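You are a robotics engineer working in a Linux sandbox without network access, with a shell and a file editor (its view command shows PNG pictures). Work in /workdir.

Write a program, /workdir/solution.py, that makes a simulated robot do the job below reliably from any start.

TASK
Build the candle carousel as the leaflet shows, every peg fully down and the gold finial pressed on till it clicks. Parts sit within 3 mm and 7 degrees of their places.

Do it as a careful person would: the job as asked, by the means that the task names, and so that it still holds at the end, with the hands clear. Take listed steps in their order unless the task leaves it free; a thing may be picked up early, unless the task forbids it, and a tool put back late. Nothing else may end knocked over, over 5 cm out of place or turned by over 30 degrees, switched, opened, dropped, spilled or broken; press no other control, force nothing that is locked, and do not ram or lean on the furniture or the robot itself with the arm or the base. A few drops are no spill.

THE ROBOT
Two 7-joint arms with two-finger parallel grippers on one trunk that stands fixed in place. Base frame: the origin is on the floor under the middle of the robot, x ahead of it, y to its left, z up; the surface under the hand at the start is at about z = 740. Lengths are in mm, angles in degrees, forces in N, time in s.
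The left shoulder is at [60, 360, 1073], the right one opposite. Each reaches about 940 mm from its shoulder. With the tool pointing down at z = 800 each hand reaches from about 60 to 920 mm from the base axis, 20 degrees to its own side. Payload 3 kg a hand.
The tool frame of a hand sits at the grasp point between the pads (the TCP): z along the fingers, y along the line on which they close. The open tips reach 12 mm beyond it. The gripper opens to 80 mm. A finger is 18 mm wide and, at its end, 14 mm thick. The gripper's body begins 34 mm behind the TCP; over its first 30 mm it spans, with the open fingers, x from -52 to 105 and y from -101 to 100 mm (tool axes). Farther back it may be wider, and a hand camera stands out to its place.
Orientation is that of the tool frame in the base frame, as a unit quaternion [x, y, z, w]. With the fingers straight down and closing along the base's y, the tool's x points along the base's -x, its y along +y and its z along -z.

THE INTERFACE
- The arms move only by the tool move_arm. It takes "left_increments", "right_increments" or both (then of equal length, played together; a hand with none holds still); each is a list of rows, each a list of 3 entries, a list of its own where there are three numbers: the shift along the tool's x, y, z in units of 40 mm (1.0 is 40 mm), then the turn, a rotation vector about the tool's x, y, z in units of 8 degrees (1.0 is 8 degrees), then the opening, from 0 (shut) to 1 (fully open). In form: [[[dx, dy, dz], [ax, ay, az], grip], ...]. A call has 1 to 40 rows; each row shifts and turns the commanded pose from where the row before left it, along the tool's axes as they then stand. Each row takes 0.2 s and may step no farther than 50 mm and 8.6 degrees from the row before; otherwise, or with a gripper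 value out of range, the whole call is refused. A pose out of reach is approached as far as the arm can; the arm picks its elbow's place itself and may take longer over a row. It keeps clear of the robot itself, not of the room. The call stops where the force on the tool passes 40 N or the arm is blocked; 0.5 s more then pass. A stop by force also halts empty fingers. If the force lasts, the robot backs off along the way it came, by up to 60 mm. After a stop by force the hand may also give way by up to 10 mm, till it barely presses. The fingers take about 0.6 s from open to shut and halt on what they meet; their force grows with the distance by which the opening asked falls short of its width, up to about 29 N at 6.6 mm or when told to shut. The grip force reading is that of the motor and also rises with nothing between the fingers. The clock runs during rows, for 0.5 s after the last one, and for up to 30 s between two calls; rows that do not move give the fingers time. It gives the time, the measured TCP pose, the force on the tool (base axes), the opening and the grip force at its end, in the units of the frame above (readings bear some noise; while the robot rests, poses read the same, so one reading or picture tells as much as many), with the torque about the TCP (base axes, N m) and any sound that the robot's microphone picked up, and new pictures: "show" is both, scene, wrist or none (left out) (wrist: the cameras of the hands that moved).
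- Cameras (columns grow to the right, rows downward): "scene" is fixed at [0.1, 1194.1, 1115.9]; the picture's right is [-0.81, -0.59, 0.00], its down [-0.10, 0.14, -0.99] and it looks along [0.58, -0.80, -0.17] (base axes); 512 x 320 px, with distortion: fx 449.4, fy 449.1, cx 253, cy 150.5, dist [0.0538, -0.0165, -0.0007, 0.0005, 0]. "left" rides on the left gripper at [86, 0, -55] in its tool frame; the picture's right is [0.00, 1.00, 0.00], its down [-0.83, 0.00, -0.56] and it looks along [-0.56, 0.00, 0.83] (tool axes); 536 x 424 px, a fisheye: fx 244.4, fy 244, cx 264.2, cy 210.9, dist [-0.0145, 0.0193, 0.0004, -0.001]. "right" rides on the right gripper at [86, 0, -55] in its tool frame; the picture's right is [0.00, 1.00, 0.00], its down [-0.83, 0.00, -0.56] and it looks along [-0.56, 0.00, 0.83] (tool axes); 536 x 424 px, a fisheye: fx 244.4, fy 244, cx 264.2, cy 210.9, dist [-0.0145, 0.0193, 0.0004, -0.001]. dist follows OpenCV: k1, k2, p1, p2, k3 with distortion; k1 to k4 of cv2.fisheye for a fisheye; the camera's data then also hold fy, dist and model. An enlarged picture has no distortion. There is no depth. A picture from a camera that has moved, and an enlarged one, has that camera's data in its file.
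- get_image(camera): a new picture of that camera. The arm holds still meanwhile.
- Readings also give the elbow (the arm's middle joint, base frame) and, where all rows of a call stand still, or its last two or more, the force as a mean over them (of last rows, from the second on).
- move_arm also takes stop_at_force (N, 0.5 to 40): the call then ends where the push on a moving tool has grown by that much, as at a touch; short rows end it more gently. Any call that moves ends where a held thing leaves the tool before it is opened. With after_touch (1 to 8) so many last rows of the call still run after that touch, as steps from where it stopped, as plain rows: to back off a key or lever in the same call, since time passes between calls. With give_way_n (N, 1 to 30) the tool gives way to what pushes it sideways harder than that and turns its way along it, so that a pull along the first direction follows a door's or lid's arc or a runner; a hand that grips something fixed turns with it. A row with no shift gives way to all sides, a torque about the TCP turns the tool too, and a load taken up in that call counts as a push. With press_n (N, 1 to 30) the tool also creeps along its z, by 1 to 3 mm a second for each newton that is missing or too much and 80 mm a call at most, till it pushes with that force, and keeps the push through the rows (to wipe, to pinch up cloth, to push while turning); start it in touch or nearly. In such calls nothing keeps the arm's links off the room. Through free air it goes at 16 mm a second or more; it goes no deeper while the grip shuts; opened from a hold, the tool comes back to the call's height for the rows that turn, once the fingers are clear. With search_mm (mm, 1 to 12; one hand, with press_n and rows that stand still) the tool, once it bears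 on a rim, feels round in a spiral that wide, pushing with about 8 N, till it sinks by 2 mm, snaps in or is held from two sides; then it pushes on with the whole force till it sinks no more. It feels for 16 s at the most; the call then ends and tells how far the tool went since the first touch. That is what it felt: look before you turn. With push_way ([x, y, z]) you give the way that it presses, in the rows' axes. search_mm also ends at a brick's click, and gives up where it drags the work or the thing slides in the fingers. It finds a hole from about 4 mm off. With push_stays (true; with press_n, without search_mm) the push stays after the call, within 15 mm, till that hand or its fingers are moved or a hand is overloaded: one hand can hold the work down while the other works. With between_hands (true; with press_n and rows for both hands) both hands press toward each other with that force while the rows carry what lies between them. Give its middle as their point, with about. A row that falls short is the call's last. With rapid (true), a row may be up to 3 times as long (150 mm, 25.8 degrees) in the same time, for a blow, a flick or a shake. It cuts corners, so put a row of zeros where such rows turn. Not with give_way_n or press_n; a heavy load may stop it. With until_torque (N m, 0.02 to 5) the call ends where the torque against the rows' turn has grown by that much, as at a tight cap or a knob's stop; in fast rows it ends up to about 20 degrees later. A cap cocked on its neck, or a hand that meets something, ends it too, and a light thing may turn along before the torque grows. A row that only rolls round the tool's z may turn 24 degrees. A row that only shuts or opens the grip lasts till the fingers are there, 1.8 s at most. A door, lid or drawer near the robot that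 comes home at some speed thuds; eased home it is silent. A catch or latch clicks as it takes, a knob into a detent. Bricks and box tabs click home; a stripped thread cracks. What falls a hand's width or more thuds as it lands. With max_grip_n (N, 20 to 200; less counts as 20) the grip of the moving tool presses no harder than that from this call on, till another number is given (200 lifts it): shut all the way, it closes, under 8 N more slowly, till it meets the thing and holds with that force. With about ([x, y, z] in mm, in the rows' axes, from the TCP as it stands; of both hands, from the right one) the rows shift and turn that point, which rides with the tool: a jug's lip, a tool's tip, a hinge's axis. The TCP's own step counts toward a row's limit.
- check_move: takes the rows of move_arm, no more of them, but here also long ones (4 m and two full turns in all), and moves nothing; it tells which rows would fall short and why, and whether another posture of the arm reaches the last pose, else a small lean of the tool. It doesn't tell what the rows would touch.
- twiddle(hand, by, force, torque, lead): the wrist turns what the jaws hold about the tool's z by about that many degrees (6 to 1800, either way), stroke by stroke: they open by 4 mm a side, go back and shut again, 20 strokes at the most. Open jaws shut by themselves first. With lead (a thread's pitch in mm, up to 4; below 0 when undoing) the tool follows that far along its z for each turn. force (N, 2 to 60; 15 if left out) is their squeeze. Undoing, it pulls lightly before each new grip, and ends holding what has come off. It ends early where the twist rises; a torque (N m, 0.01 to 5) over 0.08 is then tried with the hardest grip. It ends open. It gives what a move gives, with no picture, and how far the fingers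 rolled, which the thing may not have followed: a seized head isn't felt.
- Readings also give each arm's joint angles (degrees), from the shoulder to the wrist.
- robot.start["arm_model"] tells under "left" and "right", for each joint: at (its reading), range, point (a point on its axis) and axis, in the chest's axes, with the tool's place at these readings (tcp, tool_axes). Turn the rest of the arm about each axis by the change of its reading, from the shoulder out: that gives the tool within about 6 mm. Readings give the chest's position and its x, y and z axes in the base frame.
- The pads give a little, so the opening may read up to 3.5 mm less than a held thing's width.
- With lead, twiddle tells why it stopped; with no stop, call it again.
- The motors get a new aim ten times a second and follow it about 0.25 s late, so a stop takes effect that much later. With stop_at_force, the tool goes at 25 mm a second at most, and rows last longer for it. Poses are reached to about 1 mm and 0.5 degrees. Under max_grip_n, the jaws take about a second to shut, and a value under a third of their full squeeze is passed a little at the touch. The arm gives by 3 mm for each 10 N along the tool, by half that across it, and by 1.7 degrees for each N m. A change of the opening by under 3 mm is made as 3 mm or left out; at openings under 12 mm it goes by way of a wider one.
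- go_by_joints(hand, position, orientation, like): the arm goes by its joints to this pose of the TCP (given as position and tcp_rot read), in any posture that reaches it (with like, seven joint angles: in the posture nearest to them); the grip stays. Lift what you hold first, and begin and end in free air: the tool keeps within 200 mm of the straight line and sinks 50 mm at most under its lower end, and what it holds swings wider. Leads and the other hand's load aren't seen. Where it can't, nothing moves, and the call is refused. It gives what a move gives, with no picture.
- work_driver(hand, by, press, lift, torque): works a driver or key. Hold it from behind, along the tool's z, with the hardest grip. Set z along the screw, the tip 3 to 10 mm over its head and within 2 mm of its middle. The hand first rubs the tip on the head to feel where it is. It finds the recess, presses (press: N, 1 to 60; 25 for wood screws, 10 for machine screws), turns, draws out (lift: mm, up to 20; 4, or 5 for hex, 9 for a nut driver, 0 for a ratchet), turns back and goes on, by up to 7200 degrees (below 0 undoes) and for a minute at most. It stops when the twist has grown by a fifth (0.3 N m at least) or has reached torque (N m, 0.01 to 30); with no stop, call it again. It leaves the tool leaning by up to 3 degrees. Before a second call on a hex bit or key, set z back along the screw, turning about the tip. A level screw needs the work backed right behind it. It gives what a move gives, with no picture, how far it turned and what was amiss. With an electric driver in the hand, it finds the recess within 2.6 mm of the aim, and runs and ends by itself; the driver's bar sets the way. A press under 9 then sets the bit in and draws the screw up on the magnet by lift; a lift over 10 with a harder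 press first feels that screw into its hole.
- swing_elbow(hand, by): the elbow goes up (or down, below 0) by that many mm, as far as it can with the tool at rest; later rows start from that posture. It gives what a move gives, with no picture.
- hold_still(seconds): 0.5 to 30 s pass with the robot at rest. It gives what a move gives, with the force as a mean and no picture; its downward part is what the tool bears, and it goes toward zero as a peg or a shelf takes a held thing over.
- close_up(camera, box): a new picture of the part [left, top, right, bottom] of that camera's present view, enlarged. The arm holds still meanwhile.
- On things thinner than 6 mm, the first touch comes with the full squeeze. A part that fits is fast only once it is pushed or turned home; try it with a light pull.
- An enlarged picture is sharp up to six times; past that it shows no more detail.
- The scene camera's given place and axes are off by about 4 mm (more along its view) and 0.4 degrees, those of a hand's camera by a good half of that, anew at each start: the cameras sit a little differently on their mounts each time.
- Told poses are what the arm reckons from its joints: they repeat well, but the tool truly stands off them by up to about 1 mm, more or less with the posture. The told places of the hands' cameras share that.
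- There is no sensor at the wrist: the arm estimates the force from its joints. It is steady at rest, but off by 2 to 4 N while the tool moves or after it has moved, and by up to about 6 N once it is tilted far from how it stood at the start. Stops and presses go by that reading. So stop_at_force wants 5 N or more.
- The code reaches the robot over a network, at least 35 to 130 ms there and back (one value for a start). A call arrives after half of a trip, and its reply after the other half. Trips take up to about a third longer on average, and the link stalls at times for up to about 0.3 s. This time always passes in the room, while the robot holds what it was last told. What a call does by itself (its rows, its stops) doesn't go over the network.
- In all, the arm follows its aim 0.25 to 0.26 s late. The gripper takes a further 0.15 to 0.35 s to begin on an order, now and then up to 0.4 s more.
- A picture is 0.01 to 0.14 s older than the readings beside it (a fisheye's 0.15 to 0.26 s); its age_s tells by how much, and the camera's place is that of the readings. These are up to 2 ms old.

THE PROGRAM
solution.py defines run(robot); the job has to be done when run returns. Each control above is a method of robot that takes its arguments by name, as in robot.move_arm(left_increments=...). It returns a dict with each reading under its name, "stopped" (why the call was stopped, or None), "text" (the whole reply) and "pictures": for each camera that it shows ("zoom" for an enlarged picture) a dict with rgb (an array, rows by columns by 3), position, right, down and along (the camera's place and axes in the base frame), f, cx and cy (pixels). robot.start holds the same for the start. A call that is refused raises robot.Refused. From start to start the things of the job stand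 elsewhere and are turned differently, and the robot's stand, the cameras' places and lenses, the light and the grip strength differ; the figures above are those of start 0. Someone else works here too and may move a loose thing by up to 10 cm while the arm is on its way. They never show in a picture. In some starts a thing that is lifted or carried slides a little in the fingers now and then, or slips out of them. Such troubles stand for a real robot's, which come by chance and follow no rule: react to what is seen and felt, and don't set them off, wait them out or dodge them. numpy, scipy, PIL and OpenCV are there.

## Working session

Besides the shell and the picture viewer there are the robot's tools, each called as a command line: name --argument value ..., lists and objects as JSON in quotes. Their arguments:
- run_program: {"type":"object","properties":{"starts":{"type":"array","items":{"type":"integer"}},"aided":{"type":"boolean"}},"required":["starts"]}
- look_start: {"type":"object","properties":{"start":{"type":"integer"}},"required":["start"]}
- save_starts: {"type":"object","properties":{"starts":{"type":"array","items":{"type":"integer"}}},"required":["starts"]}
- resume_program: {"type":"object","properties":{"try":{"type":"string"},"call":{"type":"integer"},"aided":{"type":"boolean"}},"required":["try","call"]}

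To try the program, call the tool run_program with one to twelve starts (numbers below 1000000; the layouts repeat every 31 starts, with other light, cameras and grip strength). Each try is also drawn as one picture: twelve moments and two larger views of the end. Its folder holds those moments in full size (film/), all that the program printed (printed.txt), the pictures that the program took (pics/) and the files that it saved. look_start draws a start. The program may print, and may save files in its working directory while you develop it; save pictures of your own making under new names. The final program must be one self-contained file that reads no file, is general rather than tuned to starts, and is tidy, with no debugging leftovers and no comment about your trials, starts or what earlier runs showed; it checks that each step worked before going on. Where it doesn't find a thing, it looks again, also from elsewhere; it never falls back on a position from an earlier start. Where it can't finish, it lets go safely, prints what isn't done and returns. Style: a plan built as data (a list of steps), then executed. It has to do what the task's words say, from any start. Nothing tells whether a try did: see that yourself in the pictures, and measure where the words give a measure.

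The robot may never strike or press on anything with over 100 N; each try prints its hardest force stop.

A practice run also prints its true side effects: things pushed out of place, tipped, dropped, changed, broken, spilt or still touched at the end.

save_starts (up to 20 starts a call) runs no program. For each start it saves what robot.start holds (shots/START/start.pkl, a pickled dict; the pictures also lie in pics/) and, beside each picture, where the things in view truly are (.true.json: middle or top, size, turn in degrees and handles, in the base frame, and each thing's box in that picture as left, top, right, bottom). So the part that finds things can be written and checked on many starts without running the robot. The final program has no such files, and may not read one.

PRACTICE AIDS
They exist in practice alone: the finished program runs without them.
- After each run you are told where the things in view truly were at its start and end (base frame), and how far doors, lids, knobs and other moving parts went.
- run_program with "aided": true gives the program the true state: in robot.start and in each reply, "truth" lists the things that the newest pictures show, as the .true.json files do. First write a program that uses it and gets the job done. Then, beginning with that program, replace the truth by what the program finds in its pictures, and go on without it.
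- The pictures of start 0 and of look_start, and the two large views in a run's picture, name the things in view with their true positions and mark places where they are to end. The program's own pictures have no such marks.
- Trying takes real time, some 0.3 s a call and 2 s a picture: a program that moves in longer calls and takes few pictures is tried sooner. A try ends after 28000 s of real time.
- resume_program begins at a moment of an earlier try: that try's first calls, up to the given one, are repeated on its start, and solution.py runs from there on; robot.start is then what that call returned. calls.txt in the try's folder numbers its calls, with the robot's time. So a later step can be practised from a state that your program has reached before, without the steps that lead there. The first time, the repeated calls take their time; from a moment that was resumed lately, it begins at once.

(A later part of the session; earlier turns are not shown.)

run_program --starts '[0,10,18]'

```text
start 0: the program ran to its end; ended at 173 s after 89 calls; force stops 0; side effects: cc man0 is still touched; picture: runs/013_start0/film.png
truly, at the start (base frame, mm): carousel plinth middle [740.0, 99.0, 756.0], turned -93.0 degrees; carousel turntable middle [892.0, 527.0, 818.0], turned 158.0 degrees; carousel snowman middle [610.0, 325.0, 778.0], turned 141.0 degrees; carousel snowman middle [587.0, 283.0, 770.0], turned 3.0 degrees; carousel snowman middle [886.0, 341.0, 778.0], turned -94.0 degrees; carousel pillar middle [630.0, 490.0, 801.0], turned -90.0 degrees; carousel pillar middle [685.0, 490.0, 801.0], turned -90.0 degrees; carousel pillar middle [740.0, 490.0, 801.0], turned -90.0 degrees; carousel canopy middle [767.0, 348.0, 760.0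], turned -90.0 degrees; vane hub middle [878.0, -264.0, 764.0], turned 133.0 degrees; carousel vane middle [609.0, -180.0, 763.0], turned -82.0 degrees; carousel vane middle [658.0, -173.0, 763.0], turned -82.0 degrees; carousel vane middle [708.0, -166.0, 763.0], turned -82.0 degrees; carousel vane middle [742.0, -350.0, 751.0], turned -23.0 degrees; carousel vane middle [807.0, -152.0, 763.0], turned -82.0 degrees; carousel vane middle [857.0, -145.0, 763.0], turned -82.0 degrees
truly, at the end (base frame, mm): carousel plinth middle [680.0, 53.0, 756.0], turned -92.0 degrees; carousel turntable middle [680.0, 54.0, 818.0], turned 148.0 degrees; carousel snowman middle [390.0, 481.0, 1073.0], turned -4.0 degrees; carousel snowman middle [587.0, 283.0, 770.0], turned 3.0 degrees; carousel snowman middle [886.0, 341.0, 778.0], turned -94.0 degrees; carousel pillar middle [630.0, 490.0, 801.0], turned -90.0 degrees; carousel pillar middle [685.0, 490.0, 801.0], turned -90.0 degrees; carousel pillar middle [740.0, 490.0, 801.0], turned -90.0 degrees; carousel canopy middle [767.0, 348.0, 760.0], turned -90.0 degrees; vane hub middle [878.0, -264.0, 764.0], turned 133.0 degrees; carousel vane middle [609.0, -180.0, 763.0], turned -82.0 degrees; carousel vane middle [658.0, -173.0, 763.0], turned -82.0 degrees; carousel vane middle [708.0, -166.0, 763.0], turned -82.0 degrees; carousel vane middle [742.0, -350.0, 751.0], turned -23.0 degrees; carousel vane middle [807.0, -152.0, 763.0], turned -82.0 degrees; carousel vane middle [857.0, -145.0, 763.0], turned -82.0 degrees
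TROUBLE the left hand did not get to its place 88
built 1 real 289

start 10: the program ran to its end; ended at 436 s after 267 calls; force stops 0; side effects: cc candle2 is still touched; picture: runs/013_start10/film.png
truly, at the start (base frame, mm): carousel plinth middle [632.0, 19.0, 756.0], turned 138.0 degrees; carousel turntable middle [757.0, 457.0, 807.0], turned -178.0 degrees; carousel snowman middle [773.0, 275.0, 778.0], turned 24.0 degrees; carousel snowman middle [562.0, 269.0, 778.0], turned 109.0 degrees; carousel snowman middle [791.0, 227.0, 778.0], turned 93.0 degrees; carousel pillar middle [530.0, 390.0, 801.0], turned -90.0 degrees; carousel pillar middle [585.0, 390.0, 801.0], turned -90.0 degrees; carousel pillar middle [640.0, 390.0, 801.0], turned -90.0 degrees; carousel canopy middle [667.0, 248.0, 760.0], turned -90.0 degrees; vane hub middle [767.0, -391.0, 764.0], turned 116.0 degrees; carousel vane middle [507.0, -261.0, 763.0], turned -81.0 degrees; carousel vane middle [556.0, -254.0, 763.0], turned -81.0 degrees; carousel vane middle [522.0, -453.0, 750.0], turned 166.0 degrees; carousel vane middle [618.0, -190.0, 750.0], turned 90.0 degrees; carousel vane middle [705.0, -232.0, 763.0], turned -81.0 degrees; carousel vane middle [754.0, -224.0, 763.0], turned -81.0 degrees
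truly, at the end (base frame, mm): carousel plinth middle [632.0, 19.0, 756.0], turned 138.0 degrees; carousel turntable middle [632.0, 19.0, 818.0], turned -97.0 degrees; carousel snowman middle [650.0, 43.0, 793.0], turned -26.0 degrees; carousel snowman middle [644.0, -9.0, 793.0], turned -148.0 degrees; carousel snowman middle [602.0, 22.0, 793.0], turned 64.0 degrees; carousel pillar middle [587.0, -32.0, 800.0], turned 161.0 degrees; carousel pillar middle [611.0, 83.0, 800.0], turned -65.0 degrees; carousel pillar middle [699.0, 5.0, 800.0], turned -110.0 degrees; carousel canopy middle [667.0, 248.0, 760.0], turned -90.0 degrees; vane hub middle [767.0, -391.0, 764.0], turned 116.0 degrees; carousel vane middle [507.0, -261.0, 762.0], turned -81.0 degrees; carousel vane middle [557.0, -254.0, 762.0], turned -81.0 degrees; carousel vane middle [522.0, -453.0, 750.0], turned 166.0 degrees; carousel vane middle [618.0, -190.0, 750.0], turned 90.0 degrees; carousel vane middle [705.0, -232.0, 762.0], turned -81.0 degrees; carousel vane middle [754.0, -224.0, 762.0], turned -81.0 degrees
TROUBLE no seat 266
built 9 real 684

start 18: the program ran to its end; ended at 268 s after 126 calls; force stops 0; side effects: cc man0 is still touched; picture: runs/013_start18/film.png
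truly, at the start (base frame, mm): carousel plinth middle [689.0, 0.0, 756.0], turned 7.0 degrees; carousel turntable middle [873.0, 443.0, 807.0], turned 94.0 degrees; carousel snowman middle [559.0, 302.0, 751.0], turned -73.0 degrees; carousel snowman middle [668.0, 237.0, 778.0], turned -28.0 degrees; carousel snowman middle [608.0, 177.0, 778.0], turned 34.0 degrees; carousel pillar middle [626.0, 370.0, 801.0], turned -88.0 degrees; carousel pillar middle [681.0, 372.0, 801.0], turned -88.0 degrees; carousel pillar middle [736.0, 373.0, 801.0], turned -88.0 degrees; carousel canopy middle [767.0, 232.0, 760.0], turned -88.0 degrees; vane hub middle [869.0, -330.0, 764.0], turned 113.0 degrees; carousel vane middle [588.0, -228.0, 750.0], turned 130.0 degrees; carousel vane middle [667.0, -235.0, 763.0], turned -87.0 degrees; carousel vane middle [717.0, -232.0, 763.0], turned -87.0 degrees; carousel vane middle [766.0, -230.0, 763.0], turned -87.0 degrees; carousel vane middle [816.0, -227.0, 763.0], turned -87.0 degrees; carousel vane middle [861.0, -442.0, 750.0], turned -178.0 degrees
truly, at the end (base frame, mm): carousel plinth middle [689.0, 0.0, 756.0], turned 7.0 degrees; carousel turntable middle [689.0, 0.0, 818.0], turned -128.0 degrees; carousel snowman middle [622.0, 153.0, 947.0], turned -5.0 degrees; carousel snowman middle [694.0, 23.0, 784.0], turned -79.0 degrees; carousel snowman middle [706.0, -17.0, 784.0], turned 149.0 degrees; carousel pillar middle [626.0, 370.0, 801.0], turned -88.0 degrees; carousel pillar middle [681.0, 372.0, 801.0], turned -88.0 degrees; carousel pillar middle [736.0, 373.0, 801.0], turned -88.0 degrees; carousel canopy middle [767.0, 232.0, 760.0], turned -88.0 degrees; vane hub middle [869.0, -330.0, 764.0],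 turned 113.0 degrees; carousel vane middle [588.0, -228.0, 750.0], turned 130.0 degrees; carousel vane middle [667.0, -235.0, 763.0], turned -87.0 degrees; carousel vane middle [717.0, -232.0, 763.0], turned -87.0 degrees; carousel vane middle [766.0, -230.0, 763.0], turned -87.0 degrees; carousel vane middle [816.0, -227.0, 763.0], turned -87.0 degrees; carousel vane middle [861.0, -442.0, 750.0], turned -178.0 degrees
TROUBLE the left hand did not get to its place 125
Traceback (most recent call last):
  File "solution.py", line 1494, in run
    for a in w.arms: w.park(a)
                     ~~~~~~^^^
  File "solution.py", line 1238, in park
    self.fly(arm, T)
    ~~~~~~~~^^^^^^^^
  File "solution.py", line 1233, in fly
    raise Trouble(f'the {arm.side} hand did not get to its place')
<run_path>.Trouble: the left hand did not get to its place

built 3 real 443
```

```bash
cd /workdir; grep '^1' runs/013_start10/log.txt | grep -v found | cut -c3-150; grep '^3' runs/013_start10/log.txt | head -3 | cut -c1-1000;  echo; tail -14 runs/013_start0/log.txt | cut -c1-250
```

```text
    True leaflet 0.48 [833.41 -11.53 737.46] [-0.6  0.3  2.9]
    True left tray 0.43 [643.63 299.43 739.4 ] [0.8 0.3 0.2]
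    True right tray 0.34 [ 637.66 -304.    738.87] [-0.3  0.4  8.5]
    True plinth 0.57 [630.74  17.68 738.91] [ -0.2  -0.  -11.8]
    True right tray 0.52 [ 638.87 -303.44  738.84] [-0.1  0.5  8.6]
    True hub 0.81 [ 766.07 -391.35  747.41] [-0.   0.2 -3.8]
    True finial 0.68 [ 668.71 -306.23  755.26] [  84.6   52.  -104.9]
    True candle 0.69 [ 583.2  -372.22  747.94] [-0.   0.6  9.7]
    True candle 0.60 [ 632.69 -364.87  747.18] [0.  0.6 0.6]
    True candle 0.60 [ 533.7  -379.71  748.61] [0.1 0.8 9.4]
    True vane 0.66 [ 547.81 -205.39  763.  ] [  1.7   2.8 -81.3]
    True vane 0.65 [ 498.27 -212.66  763.59] [  1.7   3.  -81.3]
    True vane 0.64 [ 697.17 -183.59  761.55] [  1.5   2.7 -81.6]
    True vane 0.60 [ 746.65 -176.08  761.55] [  1.7   2.9 -81.3]
    False vane 0.15 [ 605.13 -197.46  762.92] [  2.    2.4 -90.6]
    False vane 0.11 [ 642.28 -191.52  761.99] [  1.4   2.8 -76. ]
    True vane 0.62 [ 617.79 -239.01  760.94] [-32.7 -12.1  90.5]
    True vane 0.55 [ 569.31 -465.05  745.36] [  -8.2 -110.   125.2]
    True left tray 0.54 [644.55 300.77 740.06] [0.4 0.1 0.3]
    False turntable 0.01 [728.25 366.71 749.31] [ 0.4  0.5 -2.5]
    False turntable 0.00 [731.39 368.21 749.61] [ 0.3  0.1 58.5]
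    False turntable 0.00 [730.96 370.14 749.34] [ 0.4  0.1 27.7]
    False turntable 0.00 [727.84 369.66 749.26] [ 0.3 -0.2 89.4]
    True turntable 0.76 [745.58 438.95 740.67] [-13.4  12.9  32.9]
    True pillar 0.43 [638.74 391.76 749.61] [ 0.5  0.3 -5.2]
    True pillar 0.43 [528.82 390.69 749.81] [0.3 0.  2.5]
    True pillar 0.21 [583.69 391.21 749.85] [0.5 0.1 3.9]
    True canopy 0.79 [649.7  248.99 755.81] [ 0.3 -0.1  0.3]
    True snowman 0.50 [772.92 276.92 748.  ] [ 0.3 -0.2 -4.2]
    True snowman 0.49 [791.34 228.77 748.03] [  0.   -0.5 -15.7]
    True snowman 0.42 [561.41 269.35 748.43] [-0.2  0.5 -5.5]
    True plinth 0.60 [632.5   20.06 739.74] [ -0.3  -0.2 -11.6]
CP 39 draw_near [] real 186
CP 39 fetch ['turntable'] real 186
    review turntable 0.87 [746.37 438.42 740.46] [-13.5  12.9  32.9]
    grip turntable 0.67 [ 0.28 -0.32 -0.44] [-0.1 -0.1 -0.4]
CP 50 set_in ['turntable'] real 207
    grip turntable 0.69 [-0.13  0.24 -0.41] [ 0.1  0.  -0.1]
    base plinth 0.57 [ 0.21 -0.27  1.11] [0.1 0.3 0.4]
    down turntable 0.00 [ 0.33 -0.18 -1.48] [0. 0. 0.]
    check turntable 0.70 [ 0.  0. -2.] [0. 0. 0.]
CP 63 fetch ['snowman'] real 229
    review snowman 0.74 [791.65 228.55 747.73] [ -0.2  -0.1 -14.2]
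    grip snowman 0.44 [-0.1   1.01 -0.03] [ 1.4 -0.  -0.1]
CP 74 set_in ['snowman'] real 250
    grip snowman 0.45 [-0.1   0.19 -0.01] [ 0.4 -0.  -0.1]
    base turntable 0.61 [-0.32 -0.3  -0.82] [ 0.   0.2 -0.6]
    down snowman 0.00 [-0.67  0.08 -0.9 ] [0. 0. 0.]
    check snowman 0.19 [0.  0.  9.5] [0. 0. 0.]
CP 87 fetch ['snowman'] real 274
    review snowman 0.68 [563.43 269.36 747.18] [-0.1 -0.1  1.8]
    grip snowman 0.39 [-0.1  0.3  0. ] [ 0.3 -0.2  0.3]
CP 99 set_in ['snowman'] real 306
    grip snowman 0.35 [-0.28  0.19 -0.03] [0.3 0.2 0.1]
    base turntable 0.21 [ 1.03  1.12 -1.66] [ 0.2 -0.2  2.8]
    down snowman 0.00 [ 0.86 -0.44  0.49] [0. 0. 0.]
    check snowman 0.35 [ 0.  0. -3.] [0. 0. 0.]
CP 113 fetch ['snowman'] real 344
    review snowman 0.78 [772.78 276.31 746.91] [ 0.2  0.5 -2.5]
    grip snowman 0.51 [-0.24  0.01  0.13] [-0.1  0.3 -0. ]
CP 125 set_in ['snowman'] real 374
    grip snowman 0.52 [-0.67 -0.15  0.07] [-0.2  1.   0.3]
    base turntable 0.43 [ 0.  -0.1  1. ] [-0.  -0.2 -2.7]
    down snowman 0.00 [0.74 0.51 9.31] [0. 0. 0.]
    searched snowman 0.00 [-2.16  0.71  0.21] [0. 0. 0.]
    check snowman 0.16 [ 0.  0. -3.] [0. 0. 0.]
CP 139 fetch ['pillar'] real 413
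    review pillar 0.86 [639.31 391.01 749.86] [ 0.1  0.2 -6.9]
    grip pillar 0.69 [ 0.82 -0.04 -0.79] [-0.1 -0.5 -0. ]
CP 151 set_in ['pillar'] real 440
    grip pillar 0.55 [-0.07 -0.1  -0.05] [-0.1  0.  -0. ]
    base plinth 0.48 [-1.61 -0.57 -0.76] [ 0.7  0.2 -0.3]
    down pillar 0.00 [ 0.99 -0.51  0.35] [0. 0. 0.]
    check pillar 0.29 [0. 0. 1.] [0. 0. 0.]
CP 160 fetch ['pillar'] real 461
    review pillar 0.88 [529.41 390.91 749.71] [-0.   0.2  4. ]
    grip pillar 0.69 [-0.34 -1.38 -0.5 ] [-0.9  0.1 -0.1]
CP 171 set_in ['pillar'] real 481
    grip pillar 0.67 [ 0.37  0.25 -0.21] [ 0.2 -0.3 -0. ]
    base plinth 0.51 [0.96 1.13 0.84] [-0.2  0.1 -0.3]
    down pillar 0.00 [ 0.15 -0.43 -0.75] [0. 0. 0.]
    check pillar 0.51 [0. 0. 0.] [0. 0. 0.]
CP 184 fetch ['pillar'] real 503
    review pillar 0.84 [584.64 391.14 749.22] [-0.   0.2  1. ]
    grip pillar 0.71 [ 0.51 -1.19 -0.28] [-0.8 -0.4 -0.1]
CP 195 set_in ['pillar'] real 523
    grip pillar 0.67 [ 0.21  0.21 -0.01] [ 0.1 -0.1  0. ]
    base plinth 0.53 [ 0.21 -0.28 -0.69] [-0.1  0.1  0.4]
    down pillar 0.00 [-0.09 -0.48 -0.88] [0. 0. 0.]
    check pillar 0.71 [ 0.  0. -1.] [0. 0. 0.]
CP 208 fetch ['candle'] real 545
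    review candle 0.75 [ 535.4  -379.2   747.44] [-0.4 -0.2  6.3]
    grip candle 0.57 [-0.13  0.61 -0.02] [0.8 0.1 0.1]
CP 221 set_in ['candle'] real 577
    grip candle 0.49 [ 0.22  0.08 -0.06] [ 0.1 -0.2 -0.2]
    base plinth 0.58 [-0.04 -0.74 -1.51] [-0.4 -0.6 -0.6]
    down candle 0.00 [-0.2   0.15  0.19] [0. 0. 0.]
    check candle 0.42 [0. 0. 0.] [0. 0. 0.]
CP 234 fetch ['candle'] real 602
    review candle 0.77 [ 584.66 -371.05  746.64] [-0.4 -0.1  2.6]
    grip candle 0.57 [-0.77  0.07  0.29] [0.1 0.9 0.1]
CP 245 set_in ['candle'] real 628
    grip candle 0.48 [ 0.37  0.11 -0.01] [ 0.1 -0.4 -0. ]
    base plinth 0.60 [ 1.05 -0.8  -0.6 ] [0.  0.3 0. ]
    down candle 0.00 [ 0.19 -0.35  0.86] [0. 0. 0.]
    check candle 0.40 [ 0.   0.  -0.5] [0. 0. 0.]
CP 254 fetch ['candle'] real 656
    review candle 0.81 [ 633.58 -364.27  746.87] [-0.3  0.3  1.9]
    grip candle 0.62 [ 0.46 -0.17  0.49] [-0.3 -0.5 -0. ]
TROUBLE no seat
3      t: 158.6 | left_position: [601.9, 25.7, 805.7] | left_tcp_rot: [0.867, 0.076, 0.492, -0.03] | left_ft_force: [0.5, -2.2, 1.4] | left_torque: [0.01, 0.18, 0.62] | left_width: 18.4 | left_grip_force: 25.5 | left_joint angles: [45.1, 36.7, -7.7, 115.4, -112.6, 39.6, -26.5] | left_elbow: [247.1, 187.0, 1277.8] | right_position: [380.2, -479.7, 1080.7] | right_tcp_rot: [-0.002, 1.0, 0.001, 0.0] | right_ft_force: [-1.9, -1.7, 0.4] | right_torque: [0.01, -0.42, 0.23] | right_width: 79.9 | right_grip_force: 0.1 | right_joint angles: [-6.3, -38.9, -12.8, 152.5, -8.7, 66.0, -13.0] | right_elbow: [-76.9, -362.9, 1369.1] | left joints allow a turn about the tool's z of: [190.0, -150.0] | chest position: [-0.0, 0.1, 1072.9] | chest axes: [[1.0, 0.0, 0.0], [0.0, 1.0, 0.0], [0.0, 0.0, 1.0]] | stopped in row 1 (left hand): the force on the tool changed by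 as much as was asked; the commanded pose now lie
3      t: 207.9 | left_position: [381.5, 481.3, 1079.6] | left_tcp_rot: [0.002, 1.0, 0.0, 0.001] | left_ft_force: [0.3, -0.3, -0.6] | left_torque: [0.02, 0.03, 0.12] | left_width: 28.3 | left_grip_force: 0.0 | left_joint angles: [12.0, -43.1, -29.1, 151.8, -20.9, 68.7, -2.5] | left_elbow: [-90.9, 432.9, 1353.1] | right_position: [643.6, -9.1, 804.2] | right_tcp_rot: [0.542, 0.674, 0.317, -0.389] | right_ft_force: [0.1, -3.6, 2.3] | right_torque: [-0.24, -0.28, -0.06] | right_width: 18.4 | right_grip_force: 25.7 | right_joint angles: [-29.7, 75.6, 59.8, 99.7, 3.4, 33.6, 76.7] | right_elbow: [370.0, -455.2, 1111.0] | right joints allow a turn about the tool's z of: [70.0, -310.0] | chest position: [-0.0, 0.1, 1072.9] | chest axes: [[1.0, 0.0, 0.0], [0.0, 1.0, 0.0], [0.0, 0.0, 1.0]] | stopped in row 1 (right hand): the force on the tool changed by as much as was asked; the commanded pose now lies 
3      t: 244.6 | left_position: [653.2, 43.8, 814.7] | left_tcp_rot: [-0.32, 0.868, -0.143, -0.353] | left_ft_force: [2.2, 1.5, 0.6] | left_torque: [-0.09, 0.02, 0.02] | left_width: 18.7 | left_grip_force: 25.8 | left_joint angles: [28.3, 57.1, -15.5, 72.0, 50.1, 85.3, 37.4] | left_elbow: [342.0, 233.0, 1178.2] | right_position: [379.0, -479.6, 1079.3] | right_tcp_rot: [-0.001, 1.0, 0.001, 0.003] | right_ft_force: [0.4, -0.9, -0.2] | right_torque: [0.03, -0.05, 0.03] | right_width: 28.4 | right_grip_force: 0.1 | right_joint angles: [-133.3, 68.7, 128.0, 148.8, -47.3, 88.9, 22.5] | right_elbow: [-82.1, -606.0, 1235.0] | left joints allow a turn about the tool's z of: [280.0, -80.0] | chest position: [-0.0, 0.1, 1072.9] | chest axes: [[1.0, 0.0, 0.0], [0.0, 1.0, 0.0], [0.0, 0.0, 1.0]] | stopped in row 1 (left hand): the force on the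 tool changed by as much as was asked; the commanded pose now li

2   #80 picture
1     review snowman 0.67 [609.32 324.83 746.39] [ 0.1  0.  -4.6]
2   #81 t157.9 l n7 [607.6 325.7 835.4] F[ 0.1 -2.5 -1.6] w29.5   
2   #82 t159.2 l n3 [607.4 325.6 818.2] F[-0.4 -3.4 -0.7] w29.5   
2   #83 t161.1 l n2 [608.3 325.3 790.2] F[ 1.  -4.8 -0.4] w29.5 {'stop_at_force': 8}  
2   #84 t162.1 l n1 [608.3 325.3 790.2] F[ 1.1 -4.8 -0.2] w18.2   
2   #85 t163.1 l n2 [608.1 325.4 806.3] F[-0.2 -3.4 -0.8] w18.2   
2   #86 t164.3 l n3 [608.6 326.7 835.4] F[-1.3 -3.3  0.9] w18.2   
2   #87 picture
1     grip snowman 0.49 [ 0.4  -0.26 -0.01] [-0.3 -0.3  0.1]
1 CP 87 set_in ['snowman'] real 279
2   #88 t166.9 l n40 [611.5 298.5 906.9] F[-0.9 -3.7 -0.6] w18.2   
1 TROUBLE the left hand did not get to its place
2   #89 t172.6 l n25 [ 379.7  480.8 1079.5] F[-2.  -0.9  1.6] w18.2   
```

```bash
cd /workdir; sed -n '/CP .* fetch ..snowman/,$p' runs/013_start18/log.txt | grep -v picture | cut -c3-140 | head -64
```

```text
CP 63 fetch ['snowman'] real 233
  #64 t132.0 r n1 [ 380.  -479.4 1078.5] F[-0.5 -1.  -0.3] w39.4   
  #65 t137.1 l n20 [ 381.6  479.9 1080.4] F[ 0.4 -1.  -0.6] w15.4   
  #66 t144.4 r n33 [597.9 155.7 834.7] F[-1.1 -1.  -2.2] w39.4   
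  #68 t146.0 r n4 [612.2 197.6 836. ] F[ 0.4 -2.5 -1.8] w39.4   
    review snowman 0.67 [608.72 175.82 746.7 ] [-0.   0.2 -0.8]
  #70 t148.5 r n3 [604.2 178.2 818.2] F[ 0.1 -1.5 -0.7] w29.4   
  #71 t150.5 r n2 [604.4 177.8 788.9] F[-0.5 -0.9 -1.3] w29.4 {'stop_at_force': 8}  
  #72 t151.5 r n1 [604.9 177.9 789.7] F[-0.1 -0.5 -1.2] w18.4   
  #73 t152.5 r n2 [604.7 177.8 804.8] F[ 1.1 -2.4 -0.9] w18.2   
  #74 t153.8 r n3 [604.8 177.6 836.4] F[ 1.  -1.  -0.4] w18.2   
    grip snowman 0.31 [ 0.28 -0.11  0.04] [-0.2 -0.5 -0.1]
CP 75 set_in ['snowman'] real 265
  #76 t164.2 r n40 [666.1  -9.8 949.7] F[-0.7 -1.7  0.6] w18.4   
  #77 t166.0 r n6 [671.  -25.2 921.5] F[-0.8 -2.5  0.9] w18.4   
  #79 t167.6 r n4 [709.6 -44.7 923. ] F[-0.3 -3.3 -0.9] w18.4   
    grip snowman 0.32 [ 0.51 -0.25  0.03] [-0.3 -0.9 -0.3]
    base turntable 0.39 [-1.27 -0.19 -0.98] [0.  0.2 0. ]
  #81 t170.0 r n7 [692.6 -33.2 818.2] F[-0.7 -3.1  1.1] w18.4   
  #82 t171.1 r n2 [690.6 -34.  817.9] F[-1.5 -2.5  1. ] w18.4   
  #83 t172.1 r n2 [691.5 -34.3 817.7] F[-1.7 -2.   1.1] w18.4   
  #84 t173.1 r n2 [692.1 -33.4 817.8] F[-2.1 -2.4  1.6] w18.4   
  #85 t174.1 r n2 [691.5 -34.4 818.8] F[-0.8 -2.4  0.9] w18.4   
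  #86 t175.4 r n1 [691.  -33.9 813.6] F[ 0.8 -1.5  2.6] w18.4 {'stop_at_force': 8} stopped in row 1 (right hand): the force on the tool ch
     t: 175.4 | left_position: [381.5, 480.1, 1080.3] | left_tcp_rot: [0.002, 1.0, 0.002, -0.001] | left_ft_force: [-1.3, 0.3, -0.5] | lef
    down snowman 0.00 [-0.5  -0.02  8.54] [0. 0. 0.]
  #87 t188.2 r n2 [688.6 -35.2 800.9] F[-0.5 -2.7  2.7] w16.6 {'press_n': 10, 'search_mm': 3} stopped in row 2 (right hand): it sank and b
     t: 188.2 | left_position: [381.4, 480.1, 1080.4] | left_tcp_rot: [0.002, 1.0, 0.002, -0.001] | left_ft_force: [0.4, -0.6, -1.3] | lef
    searched snowman 0.00 [-2.9  -1.32 -4.16] [0. 0. 0.]
  #88 t189.4 r n1 [688.6 -35.2 800.9] F[-0.3 -2.3  1.8] w26.7   
  #89 t190.5 r n2 [688.2 -35.2 829.5] F[ 0.5 -2.6 -0.2] w26.7   
    check snowman 0.04 [ 0.   0.  13.5] [0. 0. 0.]
CP 90 fetch ['snowman'] real 327
  #91 t192.5 l n1 [ 381.5  479.9 1080.4] F[ 0.4 -0.9 -1.2] w39.4   
  #92 t198.8 r n28 [ 380.6 -480.3 1080.7] F[-0.2 -1.8  0.7] w26.7   
  #93 t204.4 l n25 [646.6 231.5 836.3] F[ 0.5  1.  -2. ] w39.4   
  #95 t206.0 l n4 [690.8 232.1 836.4] F[-0.4  0.7 -1.9] w39.4   
    review snowman 0.72 [667.81 236.4  749.04] [-0.1  0.1 11.6]
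  #97 t209.3 l n9 [667.3 234.3 836.1] F[ 0.3  0.2 -1.8] w29.4   
  #98 t210.6 l n3 [667.1 235.2 821.1] F[ 1.3  1.  -1. ] w29.4   
  #99 t212.6 l n2 [667.6 234.9 791.2] F[ 0.2 -0.2  0. ] w29.4 {'stop_at_force': 8}  
  #100 t213.8 l n1 [667.7 235.  791.3] F[ 0.3 -0.3  0.2] w18.2   
  #101 t214.8 l n2 [667.9 234.9 807. ] F[ 1.3  0.1 -3.2] w18.2   
  #102 t216.1 l n3 [667.6 235.  836.5] F[ 0.1  0.7 -3.7] w18.2   
    grip snowman 0.52 [0.31 0.09 0.04] [ 0.1 -0.4 -0. ]
CP 103 set_in ['snowman'] real 361
  #104 t221.3 l n21 [662.5  33.4 891.9] F[ 1.1 -0.6  0. ] w18.2   
  #106 t223.1 l n4 [658.   -9.9 890.7] F[ 1.  -0.3 -0.5] w18.2   
    grip snowman 0.44 [ 0.16 -0.21  0.04] [-0.3 -0.2  0. ]
    base turntable 0.44 [1.73 1.22 1.3 ] [ 0.2 -0.1 -4.3]
  #108 t225.1 l n5 [661.   12.2 820.5] F[ 0.  -1.2  0.2] w18.2   
  #109 t226.4 l n1 [661.2  12.5 815.1] F[ 0.3 -1.5  1.3] w18.2 {'stop_at_force': 8} stopped in row 1 (left hand): the force on the tool ch
     t: 226.4 | left_position: [661.2, 12.5, 815.1] | left_tcp_rot: [0.865, -0.074, 0.496, 0.037] | left_ft_force: [0.3, -1.5, 1.3] | left
    down snowman 0.00 [0.25 0.42 9.02] [0. 0. 0.]
  #110 t243.7 l n2 [662.5  11.7 811.3] F[1.5 0.1 7.5] w18.2 {'press_n': 10, 'search_mm': 3}  
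     t: 243.7 | left_position: [662.5, 11.7, 811.3] | left_tcp_rot: [0.862, -0.069, 0.501, 0.03] | left_ft_force: [1.5, 0.1, 7.5] | left_m
    searched snowman 0.00 [ 1.55 -0.38  5.22] [0. 0. 0.]
  #111 t245.3 l n1 [662.3  11.7 811.3] F[-0.3 -1.1 -0.7] w28.2   
  #112 t246.3 l n2 [660.7  11.4 836.9] F[ 0.8 -1.4 -1.7] w28.2   
    check snowman 0.01 [ 0.  0. 10.] [0. 0. 0.]
CP 113 fetch ['snowman'] real 418
  #114 t248.0 l n1 [660.9  11.3 837.1] F[ 1.1 -1.2 -1.6] w39.2   
  #115 t251.7 l n13 [538.4 287.5 802.3] F[0.6 0.1 0.4] w39.2   
  #117 t253.3 l n4 [557.7 326.8 802.5] F[ 0.7 -1.9 -1.4] w39.2   
```

```bash
cd /workdir && wc -l src/*.py dev/*.py && cat src/a_geometry.py src/b_shapes.py
```

```text
   100 src/a_geometry.py
   151 src/b_shapes.py
    78 src/c_parts.py
   216 src/d_vision.py
    41 src/e_hand.py
   157 src/f_arm.py
    67 src/g_kinds.py
   162 src/h_scene.py
    58 src/i_grips.py
   172 src/j_plan.py
   224 src/k_work.py
    62 dev/ba.py
    61 dev/base.py
    47 dev/data.py
    71 dev/dbg.py
    60 dev/e1.py
    19 dev/e2.py
    31 dev/e3.py
    26 dev/e4.py
    13 dev/lay.py
    21 dev/lib.py
     5 dev/m1.py
    11 dev/m10.py
    26 dev/m11.py
    28 dev/m2.py
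    14 dev/m3.py
    40 dev/m4.py
    29 dev/m5.py
    33 dev/m6.py
    27 dev/m7.py
    14 dev/m8.py
    25 dev/m9.py
    18 dev/mont.py
    26 dev/ortho.py
     5 dev/resume.py
    35 dev/t_find.py
    14 dev/t_ik.py
    19 dev/t_plan.py
  2206 total
"""Builds the candle carousel: finds each part with the hand cameras, plans a grasp, sets it in and checks it."""
from dataclasses import dataclass
from functools import cache, cached_property

import cv2
import numpy as np
from numpy.linalg import inv, norm
from scipy.optimize import linear_sum_assignment
from scipy.spatial import ConvexHull, cKDTree
from scipy.spatial.transform import Rotation

# ---------------------------------------------------------------- geometry (stacks of 4 x 4 poses; mm, degrees)

UP = np.array([0.0, 0.0, 1.0])


def pose(rot=np.eye(3), at=(0, 0, 0)):
    T = np.zeros(np.broadcast_shapes(np.shape(rot)[:-2], np.shape(at)[:-1]) + (4, 4))
    T[..., :3, :3], T[..., :3, 3], T[..., 3, 3] = rot, at, 1
    return T


def shift(x=0.0, y=0.0, z=0.0):
    return pose(at=np.stack(np.broadcast_arrays(x, y, z), -1))


def spin(vector, about=(0, 0, 0)):
    """The turn by a rotation vector about a point."""
    vector, about = np.radians(vector), np.asarray(about, float)
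    R = Rotation.from_rotvec(vector.reshape(-1, 3)).as_matrix().reshape(vector.shape + (3,))
    return pose(R, about - (R @ about[..., None])[..., 0])


def turn(axis, degrees):
    return spin(np.multiply.outer(degrees, np.eye(3)['xyz'.index(axis)]))


def product(*stacks):
    """Every way of chaining one pose from each stack."""
    T = np.eye(4)[None]
    for stack in stacks:
        T = (T[:, None] @ np.reshape(stack, (1, -1, 4, 4))).reshape(-1, 4, 4)
    return T


def carry(T, points):
    points = np.asarray(points, float)
    return points @ np.swapaxes(T[..., :3, :3], -1, -2) + (T[..., :3, 3] if points.ndim == 1 else T[..., None, :3, 3])


def unit(v):
    return v / np.maximum(norm(v, axis=-1, keepdims=True), 1e-9)


def angle(a, b):
    return np.degrees(np.arccos(np.clip(np.sum(unit(a) * unit(b), -1), -1, 1)))


def rotation_of(T):
    vectors = Rotation.from_matrix(T[..., :3, :3].reshape(-1, 3, 3)).as_rotvec()
    return np.degrees(vectors).reshape(T.shape[:-2] + (3,))


def swing(a, b):
    """The smallest rotation vector that takes direction a to direction b."""
    return unit(np.cross(a, b)) * angle(a, b)[..., None]


def apart(A, B):
    """The distance and the angle between poses."""
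    between = inv(A) @ B
    return norm(between[..., :3, 3], axis=-1), norm(rotation_of(between), axis=-1)


def heading(T):
    return np.degrees(np.arctan2(T[..., 1, 0], T[..., 0, 0]))


def wrap(degrees, period=360):
    return (degrees + period / 2) % period - period / 2


def ring(radius, count, start=0.0):
    a = np.radians(start) + np.arange(count) * 2 * np.pi / count
    return radius * np.stack([np.cos(a), np.sin(a)], 1)


def round_about(count, start=0.0):
    return turn('z', start + np.arange(count) * 360 / count)


def corners(x, y, z):
    return np.array([(a, b, c) for a in x for b in y for c in z], float)


def prism(outline, z0, z1):
    return np.array([(x, y, z) for z in (z0, z1) for x, y in outline], float)


SAME, DOWN = pose(), turn('y', 180)


# ---------------------------------------------------------------- models of the parts

WOOD, RED, GREEN, GOLD, WHITE, BLACK, STEEL, BLUE = range(8)
FACES = 18
NOTHING = np.zeros((0, FACES, 4))


def planes_of(points):
    """The faces of a convex solid as FACES rows of [normal, offset], negative inside."""
    planes = ConvexHull(points).equations
    planes = planes[np.unique(planes.round(4) + 0.0, axis=0, return_index=True)[1]]
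    return planes[np.arange(FACES) % len(planes)]


def place_planes(T, solids):
    return solids @ inv(T)


def hidden(points, eye, solids):
    """Which of the points some solid hides from the eye."""
    if not len(points) or not len(solids):
        return np.zeros(len(points), bool)
    at_eye = (solids[..., :3] @ eye + solids[..., 3] + 0.12).astype(np.float32)[..., None]
    rate = solids[..., :3].astype(np.float32) @ (points - eye).T.astype(np.float32)
    rate[np.abs(rate) < 1e-6] = 1e-6
    t = -at_eye / rate
    enter = np.where(rate < 0, t, 0).max(1)
    leave = np.where(rate > 0, t, 1).min(1)
    return (enter < leave).any(0)


class Shape:
    """A thing as convex solids, with points along its edges, its round sides and over its skin."""

    def __init__(self, step=1.5):
        self.step = step
        self.solids = NOTHING
        self.edges = np.zeros((0, 13))    # point, tangent, two face normals, shows from any side
        self.sides = np.zeros((0, 5))     # axis x and y, height, radius, slope
        self.skin = np.zeros((0, 7))      # point, normal, ink

    def add(self, name, *columns):
        count = len(columns[0])
        columns = [np.broadcast_to(c, (count, np.shape(c)[-1] if np.ndim(c) else 1)) for c in columns]
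        setattr(self, name, np.vstack([getattr(self, name), np.hstack(columns)]))

    def spaced(self, length, step):
        count = max(1, round(length / step))
        return ((np.arange(count) + 0.5) / count)[:, None]

    def circle(self, at, r, z, n1, n2, shows):
        way = ring(1, max(14, round(2 * np.pi * r / self.step)))
        zero = np.zeros((len(way), 1))
        normals = [np.hstack([way * n[0], zero + n[1]]) for n in (n1, n2)]
        self.add('edges', np.hstack([at + way * r, zero + z]), np.hstack([way[:, ::-1] * (-1, 1), zero]),
                 *normals, shows)

    def lathe(self, profile, at=(0, 0)):
        """A turned body from rows of (radius, height, ink of the stretch above), bottom first."""
        rows = [(0, *profile[0][1:])] + list(profile) + [(0, *profile[-1][1:])]
        last = None
        for (r0, z0, ink), (r1, z1, _) in zip(rows, rows[1:]):
            n = unit(np.array([z1 - z0, r0 - r1], float))
            if last:
                self.circle(at, r0, z0, last[0], n, float(last[1] != ink or last[0] @ n < 0.6))
            last = n, ink
            for t in self.spaced(np.hypot(r1 - r0, z1 - z0), 2 * self.step)[:, 0]:
                r, z = r0 + t * (r1 - r0), z0 + t * (z1 - z0)
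                way = ring(1, max(6, round(np.pi * r / self.step)))
                zero = np.zeros((len(way), 1))
                self.add('skin', np.hstack([at + way * r, zero + z]), np.hstack([way * n[0], zero + n[1]]), ink)
            if z1 > z0:
                t = self.spaced(z1 - z0, self.step)
                self.add('sides', t * 0 + at, z0 + t * (z1 - z0), r0 + t * (r1 - r0), (r0 - r1) / (z1 - z0))
                points = np.vstack([prism(at + ring(r, 16), z, z)[:16] for r, z in ((r0, z0), (r1, z1))])
                self.solids = np.concatenate([self.solids, [planes_of(points)]])
        return self

    def bore(self, at, r, z, up=1):
        """The mouth of a round hole in a face."""
        self.circle(at, r, z, (0, up), (0, up), 1.0)
        self.skin = self.skin[norm(self.skin[:, :3] - (*at, z), axis=1) > r + 0.5]
        return self

    def wire(self, a, b):
        a, b = np.array(a, float), np.array(b, float)
        self.add('edges', a + self.spaced(norm(b - a), self.step) * (b - a), unit(b - a), -UP, (1, 0, 0), 1.0)

    def slot(self, outline):
        """The mouth of a many-sided hole in a top face."""
        for a, b in zip(outline, np.roll(outline, 1, 0)):
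            self.add('edges', a + self.spaced(norm(b - a), self.step) * (b - a), unit(b - a), UP, UP, 1.0)
        self.skin = self.skin[norm(self.skin[:, :3] - outline.mean(0), axis=1) > 5]

    def block(self, points, ink, flank=None):
        """A convex body; flank is the ink of its upright faces."""
        hull = ConvexHull(points)
        normals = hull.equations[:, :3]
        for i, face in enumerate(hull.simplices):
            for k, j in enumerate(hull.neighbors[i]):
                a, b = points[np.delete(face, k)]
                bend = normals[i] @ normals[j]
                if i < j and bend < 0.9999:
                    t = self.spaced(norm(b - a), self.step)
                    self.add('edges', a + t * (b - a), unit(b - a), normals[i], normals[j], float(bend < 0.6))
        planes = planes_of(points)
        for plane in np.unique(planes, axis=0):
            n, on = plane[:3], points[np.abs(points @ plane[:3] + plane[3]) < 1e-3]
            u = unit(on[norm(on - on[0], axis=1).argsort()[1]] - on[0])
            axes = np.array([u, np.cross(n, u)])
            flat = (on - on[0]) @ axes.T
            a, b = [lo + self.spaced(hi - lo, 2 * self.step) * (hi - lo) for lo, hi in zip(flat.min(0), flat.max(0))]
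            grid = on[0] + (a[:, None] * axes[0] + b[None] * axes[1]).reshape(-1, 3)
            grid = grid[(grid @ planes[:, :3].T + planes[:, 3]).max(1) < 1e-3]
            self.add('skin', grid, n, ink if flank is None or abs(n[2]) > 0.5 else flank)
        self.solids = np.concatenate([self.solids, [planes]])
        return self

    def box(self, x, y, half_x, half_y, z0, z1, ink):
        return self.block(corners((x - half_x, x + half_x), (y - half_y, y + half_y), (z0, z1)), ink)

    @cached_property
    def middle(self):
        return self.skin[:, :3].mean(0)

    def inside(self, points):
        return ((self.solids[..., :3] @ points.T + self.solids[..., 3:]).max(1) < -0.01).any(0)

    def joined(self):
        """Drops the edges and the skin that lie in the joints between blocks."""
        point, step = self.edges[:, :3], 0.2 * (self.edges[:, 6:9] - self.edges[:, 9:12])
        self.edges = self.edges[~(self.inside(point + step) | self.inside(point - step))]
        self.skin = self.skin[~self.inside(self.skin[:, :3] + 0.2 * self.skin[:, 3:6])]
        return self

    def outline(self, eye):
        """Points and tangents of the edges that show from the eye (own axes)."""
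        e = self.edges
        sight = unit(eye - e[:, :3])
        a, b = np.sum(sight * e[:, 6:9], 1), np.sum(sight * e[:, 9:12], 1)
        rows = [e[((a * b < 0) | (e[:, 12] > 0)) & (np.maximum(a, b) > 0.05), :6]]
        x, y, z, r, slope = self.sides.T
        reach = (r - slope * (eye[2] - z)) / np.maximum(np.hypot(eye[0] - x, eye[1] - y), 1e-6)
        for side in (-1, 1):
            a = np.arctan2(eye[1] - y, eye[0] - x) + side * np.arccos(np.clip(reach, -1, 1))
            c, s = np.cos(a), np.sin(a)
            row = np.stack([x + r * c, y + r * s, z, -slope * c, -slope * s, z * 0 + 1], 1)
            rows.append(row[np.abs(reach) < 0.95])
        return np.vstack(rows)
```

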